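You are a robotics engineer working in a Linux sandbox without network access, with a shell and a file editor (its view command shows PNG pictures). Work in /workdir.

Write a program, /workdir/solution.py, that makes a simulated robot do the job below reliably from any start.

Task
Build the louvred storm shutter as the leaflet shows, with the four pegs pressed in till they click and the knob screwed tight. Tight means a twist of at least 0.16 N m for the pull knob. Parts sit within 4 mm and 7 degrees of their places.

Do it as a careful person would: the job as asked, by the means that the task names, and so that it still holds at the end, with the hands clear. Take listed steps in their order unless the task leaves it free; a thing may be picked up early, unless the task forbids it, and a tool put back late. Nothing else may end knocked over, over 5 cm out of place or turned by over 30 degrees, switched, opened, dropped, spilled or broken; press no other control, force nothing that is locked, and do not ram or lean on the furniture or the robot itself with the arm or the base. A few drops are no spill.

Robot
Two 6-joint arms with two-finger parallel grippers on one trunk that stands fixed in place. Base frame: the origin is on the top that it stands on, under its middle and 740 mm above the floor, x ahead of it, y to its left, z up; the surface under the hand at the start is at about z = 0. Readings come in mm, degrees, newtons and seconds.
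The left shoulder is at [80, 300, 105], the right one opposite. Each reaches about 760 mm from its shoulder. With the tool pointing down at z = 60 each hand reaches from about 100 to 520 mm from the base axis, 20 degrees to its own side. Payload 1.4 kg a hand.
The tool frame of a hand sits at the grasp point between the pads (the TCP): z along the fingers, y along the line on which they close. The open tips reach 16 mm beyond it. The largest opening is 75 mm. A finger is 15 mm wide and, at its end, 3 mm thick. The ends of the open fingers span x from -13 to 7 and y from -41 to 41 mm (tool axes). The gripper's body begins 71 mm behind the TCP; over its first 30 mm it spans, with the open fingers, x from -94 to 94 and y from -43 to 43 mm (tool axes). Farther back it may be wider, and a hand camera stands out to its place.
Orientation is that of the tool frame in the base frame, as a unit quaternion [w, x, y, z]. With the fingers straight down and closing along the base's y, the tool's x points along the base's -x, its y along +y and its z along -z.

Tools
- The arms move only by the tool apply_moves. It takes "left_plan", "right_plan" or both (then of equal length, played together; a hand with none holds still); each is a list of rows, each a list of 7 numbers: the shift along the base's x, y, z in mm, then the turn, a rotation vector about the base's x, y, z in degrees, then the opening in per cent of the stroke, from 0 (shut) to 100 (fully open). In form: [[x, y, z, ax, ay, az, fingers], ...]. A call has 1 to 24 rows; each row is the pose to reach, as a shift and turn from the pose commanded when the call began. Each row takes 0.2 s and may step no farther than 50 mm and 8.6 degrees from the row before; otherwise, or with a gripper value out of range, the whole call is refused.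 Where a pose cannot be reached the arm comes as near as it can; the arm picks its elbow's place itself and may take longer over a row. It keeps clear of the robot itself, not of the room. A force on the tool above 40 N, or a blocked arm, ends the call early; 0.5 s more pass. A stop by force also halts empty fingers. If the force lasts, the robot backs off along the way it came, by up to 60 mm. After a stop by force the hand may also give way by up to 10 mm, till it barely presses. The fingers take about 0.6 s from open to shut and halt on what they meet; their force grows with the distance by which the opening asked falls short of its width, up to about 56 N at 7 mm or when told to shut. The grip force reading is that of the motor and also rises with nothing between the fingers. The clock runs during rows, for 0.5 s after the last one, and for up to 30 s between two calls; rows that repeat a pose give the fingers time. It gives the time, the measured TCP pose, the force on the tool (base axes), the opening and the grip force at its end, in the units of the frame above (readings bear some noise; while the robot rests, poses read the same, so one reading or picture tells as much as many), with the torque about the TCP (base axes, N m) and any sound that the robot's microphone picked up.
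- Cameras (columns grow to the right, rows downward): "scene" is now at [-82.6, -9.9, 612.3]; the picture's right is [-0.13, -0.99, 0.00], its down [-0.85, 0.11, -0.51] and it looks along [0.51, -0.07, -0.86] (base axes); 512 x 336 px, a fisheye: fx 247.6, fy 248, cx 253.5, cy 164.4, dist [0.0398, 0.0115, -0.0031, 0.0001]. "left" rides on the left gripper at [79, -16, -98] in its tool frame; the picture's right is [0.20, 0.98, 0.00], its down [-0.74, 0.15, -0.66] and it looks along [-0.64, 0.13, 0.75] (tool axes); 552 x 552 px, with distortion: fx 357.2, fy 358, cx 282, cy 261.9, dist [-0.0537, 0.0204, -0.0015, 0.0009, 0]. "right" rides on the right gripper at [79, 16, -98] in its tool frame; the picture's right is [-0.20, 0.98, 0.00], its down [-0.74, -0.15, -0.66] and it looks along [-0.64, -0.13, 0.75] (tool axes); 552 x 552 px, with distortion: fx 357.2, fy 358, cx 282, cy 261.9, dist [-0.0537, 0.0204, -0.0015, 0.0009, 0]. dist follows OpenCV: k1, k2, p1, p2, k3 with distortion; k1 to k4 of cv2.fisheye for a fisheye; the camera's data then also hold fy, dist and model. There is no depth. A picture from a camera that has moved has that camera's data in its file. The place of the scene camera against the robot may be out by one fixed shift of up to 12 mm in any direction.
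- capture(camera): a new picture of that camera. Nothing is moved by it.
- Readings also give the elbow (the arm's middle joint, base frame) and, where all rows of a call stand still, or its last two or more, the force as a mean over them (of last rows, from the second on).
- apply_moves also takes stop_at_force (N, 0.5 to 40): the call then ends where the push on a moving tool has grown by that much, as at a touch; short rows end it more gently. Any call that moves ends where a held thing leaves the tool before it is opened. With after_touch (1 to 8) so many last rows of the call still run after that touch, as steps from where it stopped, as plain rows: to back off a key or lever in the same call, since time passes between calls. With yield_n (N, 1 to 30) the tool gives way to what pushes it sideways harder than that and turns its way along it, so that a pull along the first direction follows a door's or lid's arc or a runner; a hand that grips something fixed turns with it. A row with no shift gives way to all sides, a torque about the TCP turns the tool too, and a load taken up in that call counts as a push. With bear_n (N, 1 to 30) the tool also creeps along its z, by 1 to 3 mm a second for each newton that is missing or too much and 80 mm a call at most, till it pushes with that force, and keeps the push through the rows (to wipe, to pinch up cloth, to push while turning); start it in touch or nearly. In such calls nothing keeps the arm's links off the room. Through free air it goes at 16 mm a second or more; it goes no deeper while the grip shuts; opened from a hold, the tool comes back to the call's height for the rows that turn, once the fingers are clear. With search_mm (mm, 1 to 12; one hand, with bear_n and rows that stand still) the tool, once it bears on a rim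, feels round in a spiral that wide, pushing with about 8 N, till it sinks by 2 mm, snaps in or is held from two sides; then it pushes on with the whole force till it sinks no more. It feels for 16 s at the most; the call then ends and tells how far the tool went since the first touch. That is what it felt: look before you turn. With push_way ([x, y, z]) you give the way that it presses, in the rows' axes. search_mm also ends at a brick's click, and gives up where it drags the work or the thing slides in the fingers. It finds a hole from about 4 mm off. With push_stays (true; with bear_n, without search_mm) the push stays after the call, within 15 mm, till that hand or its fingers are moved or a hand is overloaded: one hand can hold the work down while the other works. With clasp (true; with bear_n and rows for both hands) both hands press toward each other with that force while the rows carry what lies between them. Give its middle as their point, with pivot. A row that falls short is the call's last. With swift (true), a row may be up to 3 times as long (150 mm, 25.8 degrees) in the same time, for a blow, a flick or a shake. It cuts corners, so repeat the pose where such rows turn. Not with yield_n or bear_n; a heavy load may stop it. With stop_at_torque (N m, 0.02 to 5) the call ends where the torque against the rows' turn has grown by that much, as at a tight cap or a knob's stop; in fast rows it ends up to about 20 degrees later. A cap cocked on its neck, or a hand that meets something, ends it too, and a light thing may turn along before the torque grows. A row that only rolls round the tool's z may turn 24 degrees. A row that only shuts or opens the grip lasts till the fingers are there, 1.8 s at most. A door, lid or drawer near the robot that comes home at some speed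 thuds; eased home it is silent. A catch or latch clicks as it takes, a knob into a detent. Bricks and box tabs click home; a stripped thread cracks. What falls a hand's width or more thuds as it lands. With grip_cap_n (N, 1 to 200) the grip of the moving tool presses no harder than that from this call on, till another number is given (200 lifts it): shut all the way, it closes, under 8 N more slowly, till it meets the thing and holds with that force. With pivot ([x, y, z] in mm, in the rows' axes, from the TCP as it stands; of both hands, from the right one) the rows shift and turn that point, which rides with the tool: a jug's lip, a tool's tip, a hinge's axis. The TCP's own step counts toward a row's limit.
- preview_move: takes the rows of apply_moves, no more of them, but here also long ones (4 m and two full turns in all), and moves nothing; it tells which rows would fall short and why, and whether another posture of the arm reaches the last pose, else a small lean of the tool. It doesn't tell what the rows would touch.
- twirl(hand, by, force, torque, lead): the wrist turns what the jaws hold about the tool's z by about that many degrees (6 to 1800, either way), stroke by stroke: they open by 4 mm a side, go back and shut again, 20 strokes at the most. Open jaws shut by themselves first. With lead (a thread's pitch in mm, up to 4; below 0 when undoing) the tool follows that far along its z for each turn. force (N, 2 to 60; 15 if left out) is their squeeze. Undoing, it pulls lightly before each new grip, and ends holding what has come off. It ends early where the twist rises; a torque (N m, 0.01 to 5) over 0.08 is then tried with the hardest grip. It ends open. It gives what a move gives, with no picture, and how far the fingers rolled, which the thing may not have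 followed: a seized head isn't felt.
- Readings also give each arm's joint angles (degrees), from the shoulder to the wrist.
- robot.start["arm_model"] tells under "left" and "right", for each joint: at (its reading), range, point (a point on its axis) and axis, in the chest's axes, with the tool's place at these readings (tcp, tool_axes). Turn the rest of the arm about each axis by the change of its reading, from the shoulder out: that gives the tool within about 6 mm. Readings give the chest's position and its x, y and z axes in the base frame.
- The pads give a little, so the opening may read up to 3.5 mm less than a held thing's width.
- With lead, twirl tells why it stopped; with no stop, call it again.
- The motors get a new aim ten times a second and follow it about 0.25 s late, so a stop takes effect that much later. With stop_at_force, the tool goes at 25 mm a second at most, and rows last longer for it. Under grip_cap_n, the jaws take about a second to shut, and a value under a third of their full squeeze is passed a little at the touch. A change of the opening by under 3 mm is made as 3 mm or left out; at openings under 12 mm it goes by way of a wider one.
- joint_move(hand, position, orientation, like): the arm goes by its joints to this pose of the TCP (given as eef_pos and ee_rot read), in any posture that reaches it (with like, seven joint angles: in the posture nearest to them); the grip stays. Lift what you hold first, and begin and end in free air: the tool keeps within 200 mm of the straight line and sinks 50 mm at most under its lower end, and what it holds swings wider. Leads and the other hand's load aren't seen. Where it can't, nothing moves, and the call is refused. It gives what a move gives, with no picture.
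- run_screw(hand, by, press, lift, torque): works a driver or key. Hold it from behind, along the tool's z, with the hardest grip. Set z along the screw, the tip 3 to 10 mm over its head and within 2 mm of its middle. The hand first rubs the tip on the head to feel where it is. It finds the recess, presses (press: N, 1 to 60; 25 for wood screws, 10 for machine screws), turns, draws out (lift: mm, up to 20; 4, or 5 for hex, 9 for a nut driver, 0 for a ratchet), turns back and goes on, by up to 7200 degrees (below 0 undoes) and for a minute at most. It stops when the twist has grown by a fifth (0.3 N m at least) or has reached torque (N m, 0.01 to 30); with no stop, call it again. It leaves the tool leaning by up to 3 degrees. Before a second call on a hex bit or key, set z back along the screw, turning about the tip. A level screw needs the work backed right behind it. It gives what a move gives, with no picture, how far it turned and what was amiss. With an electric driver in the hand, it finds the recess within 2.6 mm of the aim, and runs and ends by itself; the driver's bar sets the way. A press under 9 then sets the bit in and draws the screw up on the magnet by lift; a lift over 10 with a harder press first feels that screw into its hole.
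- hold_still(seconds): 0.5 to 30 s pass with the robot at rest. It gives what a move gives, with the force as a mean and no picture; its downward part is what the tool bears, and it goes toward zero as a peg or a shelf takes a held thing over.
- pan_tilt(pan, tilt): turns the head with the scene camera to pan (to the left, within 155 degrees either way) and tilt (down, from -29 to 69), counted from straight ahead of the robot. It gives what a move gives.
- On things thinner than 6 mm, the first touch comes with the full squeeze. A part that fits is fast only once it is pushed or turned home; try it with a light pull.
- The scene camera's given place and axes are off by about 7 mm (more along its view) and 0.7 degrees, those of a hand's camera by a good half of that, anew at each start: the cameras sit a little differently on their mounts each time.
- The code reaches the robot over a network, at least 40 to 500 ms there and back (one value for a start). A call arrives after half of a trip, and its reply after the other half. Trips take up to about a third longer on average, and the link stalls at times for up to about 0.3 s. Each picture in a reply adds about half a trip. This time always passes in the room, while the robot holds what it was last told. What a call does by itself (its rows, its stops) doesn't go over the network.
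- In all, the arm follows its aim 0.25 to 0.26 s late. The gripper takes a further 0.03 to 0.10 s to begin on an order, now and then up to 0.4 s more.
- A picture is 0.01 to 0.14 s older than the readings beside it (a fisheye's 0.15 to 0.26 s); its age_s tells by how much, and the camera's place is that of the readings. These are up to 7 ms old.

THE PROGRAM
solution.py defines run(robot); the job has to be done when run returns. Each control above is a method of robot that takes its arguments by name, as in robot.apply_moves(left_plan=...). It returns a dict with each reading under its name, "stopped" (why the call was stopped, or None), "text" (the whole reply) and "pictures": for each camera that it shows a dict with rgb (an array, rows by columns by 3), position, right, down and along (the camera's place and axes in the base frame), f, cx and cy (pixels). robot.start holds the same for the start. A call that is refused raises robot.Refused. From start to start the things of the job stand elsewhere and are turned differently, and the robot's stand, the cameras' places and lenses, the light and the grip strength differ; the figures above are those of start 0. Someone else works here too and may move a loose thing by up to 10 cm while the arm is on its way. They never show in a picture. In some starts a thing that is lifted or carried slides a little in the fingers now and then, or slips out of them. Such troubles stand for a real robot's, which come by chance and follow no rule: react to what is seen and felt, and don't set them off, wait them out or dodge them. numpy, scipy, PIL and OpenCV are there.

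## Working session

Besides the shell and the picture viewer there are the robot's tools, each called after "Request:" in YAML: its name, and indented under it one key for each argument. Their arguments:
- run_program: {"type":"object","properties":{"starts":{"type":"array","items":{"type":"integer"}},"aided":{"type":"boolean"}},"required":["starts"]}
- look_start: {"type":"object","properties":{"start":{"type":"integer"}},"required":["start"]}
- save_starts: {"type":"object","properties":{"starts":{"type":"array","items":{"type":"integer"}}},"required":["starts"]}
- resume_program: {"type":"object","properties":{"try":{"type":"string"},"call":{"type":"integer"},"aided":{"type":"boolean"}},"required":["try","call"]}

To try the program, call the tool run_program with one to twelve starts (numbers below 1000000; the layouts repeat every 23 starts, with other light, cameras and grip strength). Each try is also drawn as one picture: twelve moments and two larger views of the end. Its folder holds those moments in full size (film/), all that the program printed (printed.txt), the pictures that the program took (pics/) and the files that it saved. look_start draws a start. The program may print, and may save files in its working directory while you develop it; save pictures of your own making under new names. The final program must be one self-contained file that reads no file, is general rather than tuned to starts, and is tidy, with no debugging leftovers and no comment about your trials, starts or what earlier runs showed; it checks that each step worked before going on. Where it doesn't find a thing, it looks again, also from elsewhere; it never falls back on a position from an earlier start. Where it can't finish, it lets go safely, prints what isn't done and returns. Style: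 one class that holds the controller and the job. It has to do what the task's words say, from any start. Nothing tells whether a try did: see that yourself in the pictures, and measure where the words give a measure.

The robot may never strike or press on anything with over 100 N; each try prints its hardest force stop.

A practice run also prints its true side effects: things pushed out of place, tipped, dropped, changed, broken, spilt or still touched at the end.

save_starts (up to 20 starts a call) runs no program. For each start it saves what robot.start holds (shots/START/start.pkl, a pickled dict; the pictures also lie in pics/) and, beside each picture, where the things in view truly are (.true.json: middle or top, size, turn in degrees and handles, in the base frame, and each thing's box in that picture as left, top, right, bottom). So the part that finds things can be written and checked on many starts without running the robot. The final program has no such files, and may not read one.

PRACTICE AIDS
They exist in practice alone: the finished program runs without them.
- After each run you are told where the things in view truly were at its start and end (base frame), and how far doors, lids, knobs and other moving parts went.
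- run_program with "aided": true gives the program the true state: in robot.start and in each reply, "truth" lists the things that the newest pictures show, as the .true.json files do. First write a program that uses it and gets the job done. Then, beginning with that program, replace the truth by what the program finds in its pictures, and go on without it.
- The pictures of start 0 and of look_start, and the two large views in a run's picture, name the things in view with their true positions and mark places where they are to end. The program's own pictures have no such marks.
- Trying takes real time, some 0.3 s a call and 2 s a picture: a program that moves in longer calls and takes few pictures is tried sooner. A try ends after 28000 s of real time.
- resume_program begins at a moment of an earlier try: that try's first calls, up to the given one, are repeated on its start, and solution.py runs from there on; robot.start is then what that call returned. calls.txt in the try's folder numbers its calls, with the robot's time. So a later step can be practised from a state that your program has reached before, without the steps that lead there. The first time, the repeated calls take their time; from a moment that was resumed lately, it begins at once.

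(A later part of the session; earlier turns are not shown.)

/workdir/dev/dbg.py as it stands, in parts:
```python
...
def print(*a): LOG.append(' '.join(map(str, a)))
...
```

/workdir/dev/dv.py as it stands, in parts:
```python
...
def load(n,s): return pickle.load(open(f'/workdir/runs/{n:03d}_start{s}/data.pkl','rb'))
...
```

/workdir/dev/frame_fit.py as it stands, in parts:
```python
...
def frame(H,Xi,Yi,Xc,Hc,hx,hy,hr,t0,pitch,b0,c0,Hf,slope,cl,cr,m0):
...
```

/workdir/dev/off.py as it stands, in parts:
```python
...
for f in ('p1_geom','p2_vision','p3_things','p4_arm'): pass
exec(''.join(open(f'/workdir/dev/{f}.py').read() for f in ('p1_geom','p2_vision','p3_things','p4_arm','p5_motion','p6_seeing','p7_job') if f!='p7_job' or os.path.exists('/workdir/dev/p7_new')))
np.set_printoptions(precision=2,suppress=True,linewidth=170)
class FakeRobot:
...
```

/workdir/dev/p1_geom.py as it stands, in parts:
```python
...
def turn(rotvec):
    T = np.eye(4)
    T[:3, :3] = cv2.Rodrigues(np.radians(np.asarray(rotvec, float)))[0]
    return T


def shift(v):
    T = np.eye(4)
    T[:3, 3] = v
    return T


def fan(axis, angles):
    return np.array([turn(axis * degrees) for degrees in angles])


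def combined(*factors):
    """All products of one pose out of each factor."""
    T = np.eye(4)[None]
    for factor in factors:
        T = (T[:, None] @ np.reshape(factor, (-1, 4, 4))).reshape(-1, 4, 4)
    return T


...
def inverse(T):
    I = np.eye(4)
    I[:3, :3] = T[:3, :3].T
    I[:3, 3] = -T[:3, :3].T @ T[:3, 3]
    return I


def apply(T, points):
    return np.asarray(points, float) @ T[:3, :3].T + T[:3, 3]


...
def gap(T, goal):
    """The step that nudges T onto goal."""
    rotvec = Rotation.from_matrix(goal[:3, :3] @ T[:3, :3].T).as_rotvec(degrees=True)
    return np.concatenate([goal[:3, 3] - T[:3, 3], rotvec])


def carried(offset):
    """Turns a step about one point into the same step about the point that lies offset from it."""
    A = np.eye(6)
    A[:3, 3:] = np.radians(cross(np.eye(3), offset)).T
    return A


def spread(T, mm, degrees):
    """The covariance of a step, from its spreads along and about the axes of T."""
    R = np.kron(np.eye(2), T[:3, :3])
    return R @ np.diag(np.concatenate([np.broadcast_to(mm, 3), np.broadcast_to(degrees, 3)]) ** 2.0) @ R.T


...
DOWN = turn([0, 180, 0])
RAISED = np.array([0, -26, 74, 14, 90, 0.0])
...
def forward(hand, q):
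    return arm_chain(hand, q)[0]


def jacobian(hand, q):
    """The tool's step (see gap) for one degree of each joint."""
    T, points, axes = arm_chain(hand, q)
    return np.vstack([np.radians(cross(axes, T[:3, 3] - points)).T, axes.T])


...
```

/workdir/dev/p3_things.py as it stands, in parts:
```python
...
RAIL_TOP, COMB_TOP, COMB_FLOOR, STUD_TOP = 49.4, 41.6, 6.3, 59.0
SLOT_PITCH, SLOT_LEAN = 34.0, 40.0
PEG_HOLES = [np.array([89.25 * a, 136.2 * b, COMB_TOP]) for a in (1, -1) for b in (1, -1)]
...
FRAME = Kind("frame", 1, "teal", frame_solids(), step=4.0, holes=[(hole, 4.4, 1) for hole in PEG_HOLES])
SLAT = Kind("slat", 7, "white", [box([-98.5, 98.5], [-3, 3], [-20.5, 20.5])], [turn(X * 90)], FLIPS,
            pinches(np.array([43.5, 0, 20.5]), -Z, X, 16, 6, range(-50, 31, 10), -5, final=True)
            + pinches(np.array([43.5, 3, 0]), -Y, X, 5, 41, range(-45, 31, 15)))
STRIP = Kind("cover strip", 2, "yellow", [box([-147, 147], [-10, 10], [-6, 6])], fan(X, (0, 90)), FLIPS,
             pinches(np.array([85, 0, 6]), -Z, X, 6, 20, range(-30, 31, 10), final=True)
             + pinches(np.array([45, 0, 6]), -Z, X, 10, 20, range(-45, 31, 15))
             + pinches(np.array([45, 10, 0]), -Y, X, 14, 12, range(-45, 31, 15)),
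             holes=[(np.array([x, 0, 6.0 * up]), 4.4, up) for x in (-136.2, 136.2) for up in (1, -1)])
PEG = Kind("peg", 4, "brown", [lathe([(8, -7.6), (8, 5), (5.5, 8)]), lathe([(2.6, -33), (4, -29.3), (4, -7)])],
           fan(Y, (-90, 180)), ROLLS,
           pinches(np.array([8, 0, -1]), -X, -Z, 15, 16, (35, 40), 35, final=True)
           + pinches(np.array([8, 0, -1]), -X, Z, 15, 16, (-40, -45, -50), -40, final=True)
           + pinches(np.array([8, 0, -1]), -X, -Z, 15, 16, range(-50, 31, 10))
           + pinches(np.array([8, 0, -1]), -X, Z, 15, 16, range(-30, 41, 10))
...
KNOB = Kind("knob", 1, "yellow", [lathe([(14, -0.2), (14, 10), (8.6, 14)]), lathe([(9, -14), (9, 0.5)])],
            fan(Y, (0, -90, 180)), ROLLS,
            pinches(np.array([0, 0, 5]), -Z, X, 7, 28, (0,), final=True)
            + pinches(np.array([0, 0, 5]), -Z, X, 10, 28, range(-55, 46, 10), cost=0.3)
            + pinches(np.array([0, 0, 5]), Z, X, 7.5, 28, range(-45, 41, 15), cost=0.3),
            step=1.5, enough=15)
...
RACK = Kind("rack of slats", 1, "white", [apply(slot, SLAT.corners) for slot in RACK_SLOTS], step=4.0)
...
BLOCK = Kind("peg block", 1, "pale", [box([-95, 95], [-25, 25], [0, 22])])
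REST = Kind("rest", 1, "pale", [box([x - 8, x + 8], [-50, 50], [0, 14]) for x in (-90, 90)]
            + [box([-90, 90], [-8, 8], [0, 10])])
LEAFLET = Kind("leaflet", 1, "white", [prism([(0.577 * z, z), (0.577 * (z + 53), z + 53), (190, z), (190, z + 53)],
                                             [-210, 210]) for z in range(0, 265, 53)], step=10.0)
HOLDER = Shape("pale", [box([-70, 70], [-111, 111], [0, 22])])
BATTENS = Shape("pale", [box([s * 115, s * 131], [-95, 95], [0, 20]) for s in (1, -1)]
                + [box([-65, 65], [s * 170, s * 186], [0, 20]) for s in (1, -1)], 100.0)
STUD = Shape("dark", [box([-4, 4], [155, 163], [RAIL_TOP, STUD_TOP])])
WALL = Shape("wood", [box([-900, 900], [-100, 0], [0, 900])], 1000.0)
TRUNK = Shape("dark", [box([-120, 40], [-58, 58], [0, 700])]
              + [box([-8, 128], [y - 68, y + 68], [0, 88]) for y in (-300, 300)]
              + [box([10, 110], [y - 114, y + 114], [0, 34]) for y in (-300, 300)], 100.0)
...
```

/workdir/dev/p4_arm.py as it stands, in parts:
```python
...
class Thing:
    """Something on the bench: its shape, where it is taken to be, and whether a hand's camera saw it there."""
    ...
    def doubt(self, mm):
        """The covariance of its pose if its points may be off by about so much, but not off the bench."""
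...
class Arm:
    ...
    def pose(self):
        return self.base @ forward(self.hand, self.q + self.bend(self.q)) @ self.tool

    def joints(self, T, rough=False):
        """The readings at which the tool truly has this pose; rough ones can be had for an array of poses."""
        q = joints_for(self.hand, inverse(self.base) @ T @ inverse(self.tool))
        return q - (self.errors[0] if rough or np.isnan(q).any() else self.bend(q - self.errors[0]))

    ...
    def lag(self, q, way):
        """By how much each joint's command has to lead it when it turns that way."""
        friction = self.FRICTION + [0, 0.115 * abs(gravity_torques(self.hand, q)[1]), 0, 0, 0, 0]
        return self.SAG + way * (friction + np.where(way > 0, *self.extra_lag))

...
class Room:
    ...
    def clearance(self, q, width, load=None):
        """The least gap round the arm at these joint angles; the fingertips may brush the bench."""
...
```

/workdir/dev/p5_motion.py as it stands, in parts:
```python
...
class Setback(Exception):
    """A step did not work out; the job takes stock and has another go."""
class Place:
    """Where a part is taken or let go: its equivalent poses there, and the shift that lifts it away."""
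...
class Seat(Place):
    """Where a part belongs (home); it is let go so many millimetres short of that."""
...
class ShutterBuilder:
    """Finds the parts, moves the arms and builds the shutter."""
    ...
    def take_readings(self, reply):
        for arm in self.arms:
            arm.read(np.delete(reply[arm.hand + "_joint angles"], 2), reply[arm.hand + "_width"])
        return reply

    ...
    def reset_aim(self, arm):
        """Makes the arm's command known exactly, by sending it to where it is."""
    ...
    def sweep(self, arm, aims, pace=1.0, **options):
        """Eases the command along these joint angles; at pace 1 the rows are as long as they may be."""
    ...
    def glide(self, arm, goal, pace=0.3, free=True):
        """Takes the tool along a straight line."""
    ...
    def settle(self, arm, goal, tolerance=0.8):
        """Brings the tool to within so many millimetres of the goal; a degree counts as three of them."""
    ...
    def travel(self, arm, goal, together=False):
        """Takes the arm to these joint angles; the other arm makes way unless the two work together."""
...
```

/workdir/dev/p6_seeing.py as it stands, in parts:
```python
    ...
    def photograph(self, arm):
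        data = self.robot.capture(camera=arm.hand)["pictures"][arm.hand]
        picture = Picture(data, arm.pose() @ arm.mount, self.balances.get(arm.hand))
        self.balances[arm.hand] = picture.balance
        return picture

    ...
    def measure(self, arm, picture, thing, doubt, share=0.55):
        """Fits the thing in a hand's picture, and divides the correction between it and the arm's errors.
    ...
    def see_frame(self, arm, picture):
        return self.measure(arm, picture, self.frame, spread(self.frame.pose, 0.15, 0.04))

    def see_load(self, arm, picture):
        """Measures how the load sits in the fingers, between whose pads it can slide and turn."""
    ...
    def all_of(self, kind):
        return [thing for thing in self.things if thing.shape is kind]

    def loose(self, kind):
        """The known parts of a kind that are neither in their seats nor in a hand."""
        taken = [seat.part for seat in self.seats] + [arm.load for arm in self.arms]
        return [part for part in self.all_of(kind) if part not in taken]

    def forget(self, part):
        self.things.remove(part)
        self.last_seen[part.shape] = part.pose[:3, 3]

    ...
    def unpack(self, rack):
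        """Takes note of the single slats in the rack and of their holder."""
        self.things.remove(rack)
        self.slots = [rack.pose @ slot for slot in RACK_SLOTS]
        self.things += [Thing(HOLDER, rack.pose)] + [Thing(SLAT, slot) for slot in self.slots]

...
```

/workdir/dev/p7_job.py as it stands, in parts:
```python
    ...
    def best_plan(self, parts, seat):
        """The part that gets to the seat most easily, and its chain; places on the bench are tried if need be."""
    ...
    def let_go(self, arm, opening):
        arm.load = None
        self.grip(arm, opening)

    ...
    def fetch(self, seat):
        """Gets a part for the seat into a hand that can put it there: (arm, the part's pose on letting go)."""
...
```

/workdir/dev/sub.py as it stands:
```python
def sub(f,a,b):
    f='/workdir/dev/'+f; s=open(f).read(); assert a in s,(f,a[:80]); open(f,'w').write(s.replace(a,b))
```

```bash
cd /workdir/dev; cat > p8_build.py <<'E'

    # ------------------------------------------------------------ seating the parts

    def line_up(self, arm, goal, tolerance):
        """Brings the load to the goal by eye."""
        for _ in range(5):
            picture = self.photograph(arm)
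            self.see_load(arm, picture)
            seen = self.see_frame(arm, picture)
            corners = arm.load.shape.corners
            miss = np.linalg.norm(apply(arm.load.pose, corners) - apply(goal, corners), axis=1).max()
            print('  miss', round(miss, 1), gap(arm.load.pose, goal))
            self.settle(arm, goal @ inverse(arm.hold), 0.6)
            if seen and miss < tolerance:
                return
        raise Setback(f"the {arm.load.shape.name} does not line up")

    def lower(self, arm, goal, up, pace=0.25):
        """Takes the load to the goal, and gives by how much it stays short of it."""
        self.glide(arm, goal @ inverse(arm.hold), pace, free=False)
        print('  lowered', gap(goal, arm.load.pose))
        return (arm.load.pose[:3, 3] - goal[:3, 3]) @ up

    def deepest(self, arm, home, up, opening, least):
        """How far short of home the load has to be let go, for the fingers to open freely."""
        room = self.room(arm, alone=True)
        return next((short for short in np.arange(least, 20, 0.5)
                     if room.clearance(arm.joints(shift(up * short) @ home @ inverse(arm.hold)), opening) > 1), 20)

    def check_seated(self, arm, part, home, mm):
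        """Looks how far the part that belongs at home is off it: (shift, turn) in the frame's axes."""
        picture = self.photograph(arm)
        self.see_frame(arm, picture)
        part.pose = home
        if not self.measure(arm, picture, part, part.doubt(mm)):
            part.sure = False
            raise Setback(f"the {part.shape.name} is not in its seat")
        off = gap(inverse(self.frame.pose) @ home, inverse(self.frame.pose) @ part.pose)
        print('  seated', off)
        return off

    def insert_slat(self, arm, seat, goal):
        slat, up = arm.load, seat.up
        home = seat.home @ inverse(seat.pose) @ goal
        self.travel(arm, arm.joints(shift(up * 85) @ home @ inverse(arm.hold)))
        self.line_up(arm, shift(up * 64) @ home, 4)
        for short in (34, self.deepest(arm, home, up, 12, 5)):
            if self.lower(arm, shift(up * short) @ home, up) > 6:
                self.lower(arm, shift(up * 64) @ home, up)
                raise Setback("the slat does not go into its slots")
        self.let_go(arm, 14)
        self.glide(arm, shift(up * 50) @ arm.pose(), 0.5)
        self.check_seated(arm, slat, home, 1.5)
        seat.part = slat

    def lay_strip(self, arm, seat, goal):
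        strip = arm.load
        home = seat.home @ inverse(seat.pose) @ goal
        self.travel(arm, arm.joints(shift(Z * 45) @ home @ inverse(arm.hold)))
        self.line_up(arm, shift(Z * 24) @ home, 6)
        self.line_up(arm, shift(Z * 14) @ home, 2)
        short = self.deepest(arm, home, Z, 26, 0.5)
        print('  short', short)
        self.lower(arm, shift(Z * short) @ home, Z, 0.1)
        self.line_up(arm, shift(Z * short) @ home, 2)
        self.let_go(arm, 28)
        self.glide(arm, shift(Z * 45) @ arm.pose(), 0.5)
        self.check_seated(arm, strip, home, 1.5)
        seat.part = strip

    def start_peg(self, arm, seat, goal):
        """Stands the peg in its hole."""
        peg = arm.load
        home = seat.home @ inverse(seat.pose) @ goal
        self.travel(arm, arm.joints(shift(Z * 60) @ home @ inverse(arm.hold)))
        self.line_up(arm, shift(Z * 42) @ home, 8)
        for attempt in range(4):
            self.line_up(arm, shift(Z * 30) @ home, 1.2)
            if self.lower(arm, shift(Z * 13) @ home, Z, 0.08) < 5:
                break
            self.photograph(arm)
            self.lower(arm, shift(Z * 30) @ home, Z)
        else:
            raise Setback("the peg does not find its hole")
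        self.photograph(arm)
        self.let_go(arm, 30)
        self.glide(arm, shift(Z * 15) @ arm.pose() @ shift(-30 * Z), 0.4)
        self.check_seated(arm, peg, shift(Z * 8) @ home, 4)
        seat.part = peg

    def press_peg(self, seat):
        """Presses on the peg's head with shut fingertips, harder and harder till it clicks."""
        peg, options = seat.part, []
        top = seat.home[:3, 3] + 8 * Z
        tools = combined(shift(top), fan(Z, range(0, 360, 15)), fan(Y, (-11,)), DOWN, shift([-5, 0, -15]))
        for arm in self.arms:
            room = self.room(arm, [peg], alone=True)
            for T in tools:
                effort = self.effort(arm, room, T, [50 * Z], 0)
                if effort < math.inf:
                    J = carried(top - T[:3, 3]) @ jacobian(arm.hand, arm.joints(T))
                    options.append((effort + np.abs(J[2, 3:]).sum() * 5, len(options), arm, T))
        if not options:
            raise Setback("no hand can press the peg")
        arm, T = min(options)[2:]
        arm.opening = 30
        self.travel(arm, arm.joints(shift(Z * 50) @ T))
        picture = self.photograph(arm)
        self.see_frame(arm, picture)
        self.measure(arm, picture, peg, spread(peg.pose, [1, 1, 4], 2))
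        proud = peg.pose[2, 3] - seat.home[2, 3]
        print('  proud', proud, gap(seat.home, peg.pose))
        arm.opening = 0
        self.glide(arm, shift(Z * (proud + 12)) @ T)
        self.settle(arm, shift(Z * (proud + 5)) @ T)
        self.glide(arm, T, 0.1, free=False)
        q = arm.joints(T)
        J = carried(top - T[:3, 3]) @ jacobian(arm.hand, q)
        for newtons in (5, 10, 15, 20, 25, 30):
            lead = np.degrees(-newtons * np.degrees(J[2]) / 1000 / arm.STIFFNESS)
            reply = self.sweep(arm, [q + arm.lag(q, np.sign(lead) * (np.abs(lead) > 0.3)) + lead], 0.2)
            print('  press', newtons, gap(T, arm.pose()), reply[arm.hand + '_wrist_force'], reply.keys() if newtons == 5 else '')
            if 'click' in reply['text']:
                break
        self.sweep(arm, [q], 0.3)
        arm.opening = 0
        self.glide(arm, shift(Z * 20) @ T, free=False)
        arm.opening = 30
        self.glide(arm, shift(Z * 50) @ T, free=False)
        self.check_seated(arm, peg, seat.home @ inverse(Place(PEG, seat.home).pose) @ seat.home, 2)

    def fit_peg(self, arm, seat, goal):
        self.start_peg(arm, seat, goal)
        self.press_peg(seat)

    def screw_knob(self, arm, seat, goal):
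        knob = arm.load
        home = seat.home @ inverse(seat.pose) @ goal
        self.travel(arm, arm.joints(shift(Z * 50) @ home @ inverse(arm.hold)))
        self.line_up(arm, shift(Z * 30) @ home, 8)
        self.line_up(arm, shift(Z * 15) @ home, 1.2)
        self.lower(arm, shift(Z * 2) @ home, Z, 0.08)
        self.photograph(arm)
        for _ in range(3):
            reply = self.take_readings(self.robot.twirl(hand=arm.hand, by=1800, force=15, torque=0.25, lead=1.0))
            print('  twirl', reply['text'])
            self.photograph(arm)
            if reply['stopped']:
                break
        arm.load, arm.aim, arm.aim_known, arm.opening = None, forward(arm.hand, arm.q), False, 45
        self.glide(arm, shift(Z * 45) @ arm.pose(), free=False)
        self.check_seated(arm, knob, home, 3)
        seat.part = knob

    # ------------------------------------------------------------ the job

    def lay_out_seats(self):
        """The seats in the leaflet's order."""
        F, lean = self.frame.pose, turn(X * SLOT_LEAN)
        self.seats = [Seat(f"slat {n + 1}", SLAT, F @ shift([0, 102 - SLOT_PITCH * n, 23.9]) @ lean, (F @ lean)[:3, 2], 10, 75)
                      for n in range(SLAT.count)]
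        self.seats += [Seat(f"cover strip {n + 1}", STRIP, F @ shift([x, 0, COMB_TOP + 6]) @ turn(Z * 90), Z, 5, 40)
                       for n, x in enumerate((89.25, -89.25))]
        self.seats += [Seat(f"peg {n + 1}", PEG, F @ shift(hole + 19.6 * Z), Z, 13, 45) for n, hole in enumerate(PEG_HOLES)]
        self.seats += [Seat("knob", KNOB, F @ shift([0, 159, RAIL_TOP + 14]), Z, 5, 45)]

    def recover(self):
        """After a setback: notes a part that was lost, and gets the hands out of harm's way."""
        for arm in self.arms:
            if arm.load and arm.width < arm.grasp.width - 4.5:
                part, arm.load = arm.load, None
                self.forget(part)
            if arm.pose()[2, 3] < 100:
                try:
                    self.glide(arm, shift(50 * Z) @ arm.pose(), free=False)
                except Setback:
                    pass

    def fill(self, seat):
        arm, goal = self.fetch(seat)
        {SLAT: self.insert_slat, STRIP: self.lay_strip, PEG: self.fit_peg, KNOB: self.screw_knob}[seat.kind](arm, seat, goal)

    def persist(self, step, *arguments, tries=4):
        for left in reversed(range(tries)):
            try:
                return step(*arguments)
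            except Setback as setback:
                print('SETBACK', setback)
                self.recover()
                if not left:
                    raise

    def prepare(self):
        for arm in self.arms:
            self.reset_aim(arm)
        self.persist(self.survey)
        self.lay_out_seats()
        for arm in self.arms:
            self.persist(self.calibrate, arm)

    def build(self):
        self.prepare()
        for seat in self.seats:
            print(seat.name)
            self.persist(self.fill, seat)
E
cat > mk.sh <<'E'
cd /workdir/dev; cat p1_geom.py p2_vision.py p3_things.py p4_arm.py p5_motion.py p6_seeing.py p7_job.py p8_build.py dbg.py $@ > ../solution.py; python -c "
import sys; sys.path.insert(0,'/workdir'); import solution"
E
python - <<'E'
from sub import sub
sub('off.py',"""for f in ('p1_geom','p2_vision','p3_things','p4_arm','p5_motion','p6_seeing','p7_job') if f!='p7_job' or os.path.exists('/workdir/dev/p7_new')))""","""for f in ('p1_geom','p2_vision','p3_things','p4_arm','p5_motion','p6_seeing','p7_job','p8_build')))""")
open('off.py','a').write('''
SH={k.name:k for k in (FRAME,SLAT,STRIP,PEG,KNOB,RACK,BLOCK,REST,LEAFLET)}; SH.update(trunk=TRUNK,wall=WALL,holder=HOLDER,battens=BATTENS,stud=STUD)
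def layout(n):
    b=ShutterBuilder(FakeRobot(RAISED)); L=pickle.load(open(f'/workdir/dev/lay{n}.pkl','rb')); b.bench=L[-1][1]
    b.things=[Thing(SH[k],T) for k,T in L[:-1]]; b.frame=b.all_of(FRAME)[0]; b.lay_out_seats()
    for a in b.arms: a.errors*=0
    if b.all_of(RACK): b.unpack(b.all_of(RACK)[0])
    return b
def chain_text(b,chain):
    o=[]
    for c in chain[1:-1]:
        if isinstance(c,Place): o.append('@')
        else:
            gs=chain[0].kind.grasps; o.append(c[0].hand[0].upper()+str(gs.index(c[1]) if c[1] in gs else 'h'))
    return '>'.join(o)
''')
E
rm p7_new; python t14.py >/dev/null; cat > t15.py <<'E'
from off import *
for n in map(int,sys.argv[1:]):
    b=layout(n); line=f'{n:2d}:'; t0=time.time()
    for seat in b.seats:
        parts=sorted(b.loose(seat.kind),key=lambda p:p.pose[1,3])[:1 if seat.kind is SLAT else None]
        if not parts: line+=' -'; continue
        try:
            part,chain=b.best_plan(parts,seat); line+=' '+chain_text(b,chain); part.pose=seat.home; seat.part=part
        except Setback as e:
            line+=' FAIL'+str(parts[0].pose[:2,3].round()); parts[0].pose=seat.home; seat.part=parts[0]
        if seat.name in('slat 7','cover strip 2','peg 4'): line+=' |'
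    print(line,f'{time.time()-t0:.0f}s',flush=True)
E
(python t15.py 0 2 3 4 5 6 7 10 > /tmp/a.txt 2>&1 & python t15.py 12 14 15 16 17 20 22 > /tmp/b.txt 2>&1; wait); cat /tmp/a.txt /tmp/b.txt | tail -30
```

```text
 0: L5>R4 L5>R4 L5>R4 L6>R4 L5>R4 L5>R4 L5>R4 | R4 R4 | R17>@>R0 R9>@>R0 R15>@>R2 FAIL[  10. -146.] | R5>@>L0 12s
 2: R4 R4 L2>R5 R4 L5>R4 L5>R3 R1 | R3 R3 | R0 R2 R16>@>R2 R28>@>R1 | R0 3s
 3: R4 R3 R4 L5>R4 L5>R4 L5>R3 L4>R2 | R3 R5 | R1 R2 R0 - R3>@>R0 4s
 4: R4 R4 L2>R5 L2>R5 L5>R4 R3 R2 | R3 R3 | R10>@>R0 R27>@>R2 R7>@>L2 FAIL[-58.  38.] | R4>@>R0 15s
 5: R5 R5 R5 L5>R4 L5>R4 L5>R3 L5>R2 | R3 R9>@>R3 | R1 R0 R2 R38>@>R2 | FAIL[ 550. -736.] 5s
 6: R3 L2>R5 L2>R5 L1>R4 L5>R4 L4>R3 L4>R2 | R4 R2 | R0 R10>@>R1 R6>@>L0 FAIL[-62.  34.] | FAIL[ 652. -656.] 8s
 7: R3 R2 R1 L5>R4 L5>R4 L2>R5 L6>R5 | R2 R3 | R0 R2 R9>@>L2 R8>@>L0 | R0 4s
10: L4 L4 L3 L2 L2 L1 L6>R4 | L3 R1 | R9>@>L2 R16>@>R0 L37>@>L1 - FAIL[664. -10.] 6s
12: L0 L0 L3>R6 L3>R6 L3>R6 L3>R6 L3>R6 | R1 R2 | R17>@>L2 R27>@>R0 R37>@>R0 R27>@>R2 | R5>@>L0 11s
14: R4 R4 R5 R4 R4 L5>R3 L4>R2 | R3 R10>@>R3 | R2 R2 R16>@>R2 R26>@>R1 | R0 4s
15: R5 R6 L2>R6 FAIL[252. 150.] FAIL[262. 179.] FAIL[272. 209.] FAIL[282. 238.] | R1 R10>@>R4 | R0 R2 R9>@>R0 R38>@>L0 | R5>@>R0 19s
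16: L2 L1 L0 L0 L5>R4 L5>R4 L3>R6 | R1 R2 | R0 R2 R2 R10>@>L2 | R5>@>L0 3s
17: R2 R2 R1 L5>R4 L5>R4 L2>R5 L5>R4 | R2 R3 | R10>@>R0 R28>@>R2 R27>@>R0 - R0 5s
20: L5>R4 L5>R4 FAIL[250. 357.] FAIL[238. 386.] FAIL[226. 415.] L6>R4 L5>R4 | R2 R3 | R0 R9>@>L2 R6>@>L2 - R6>@>L0 9s
22: R0 R0 L5>R4 L5>R4 L5>R4 L5>R4 L5>R4 | R3 R9>@>R2 | R2 R37>@>R2 R8>@>L0 R37>@>R2 | R3>@>L0 9s
```

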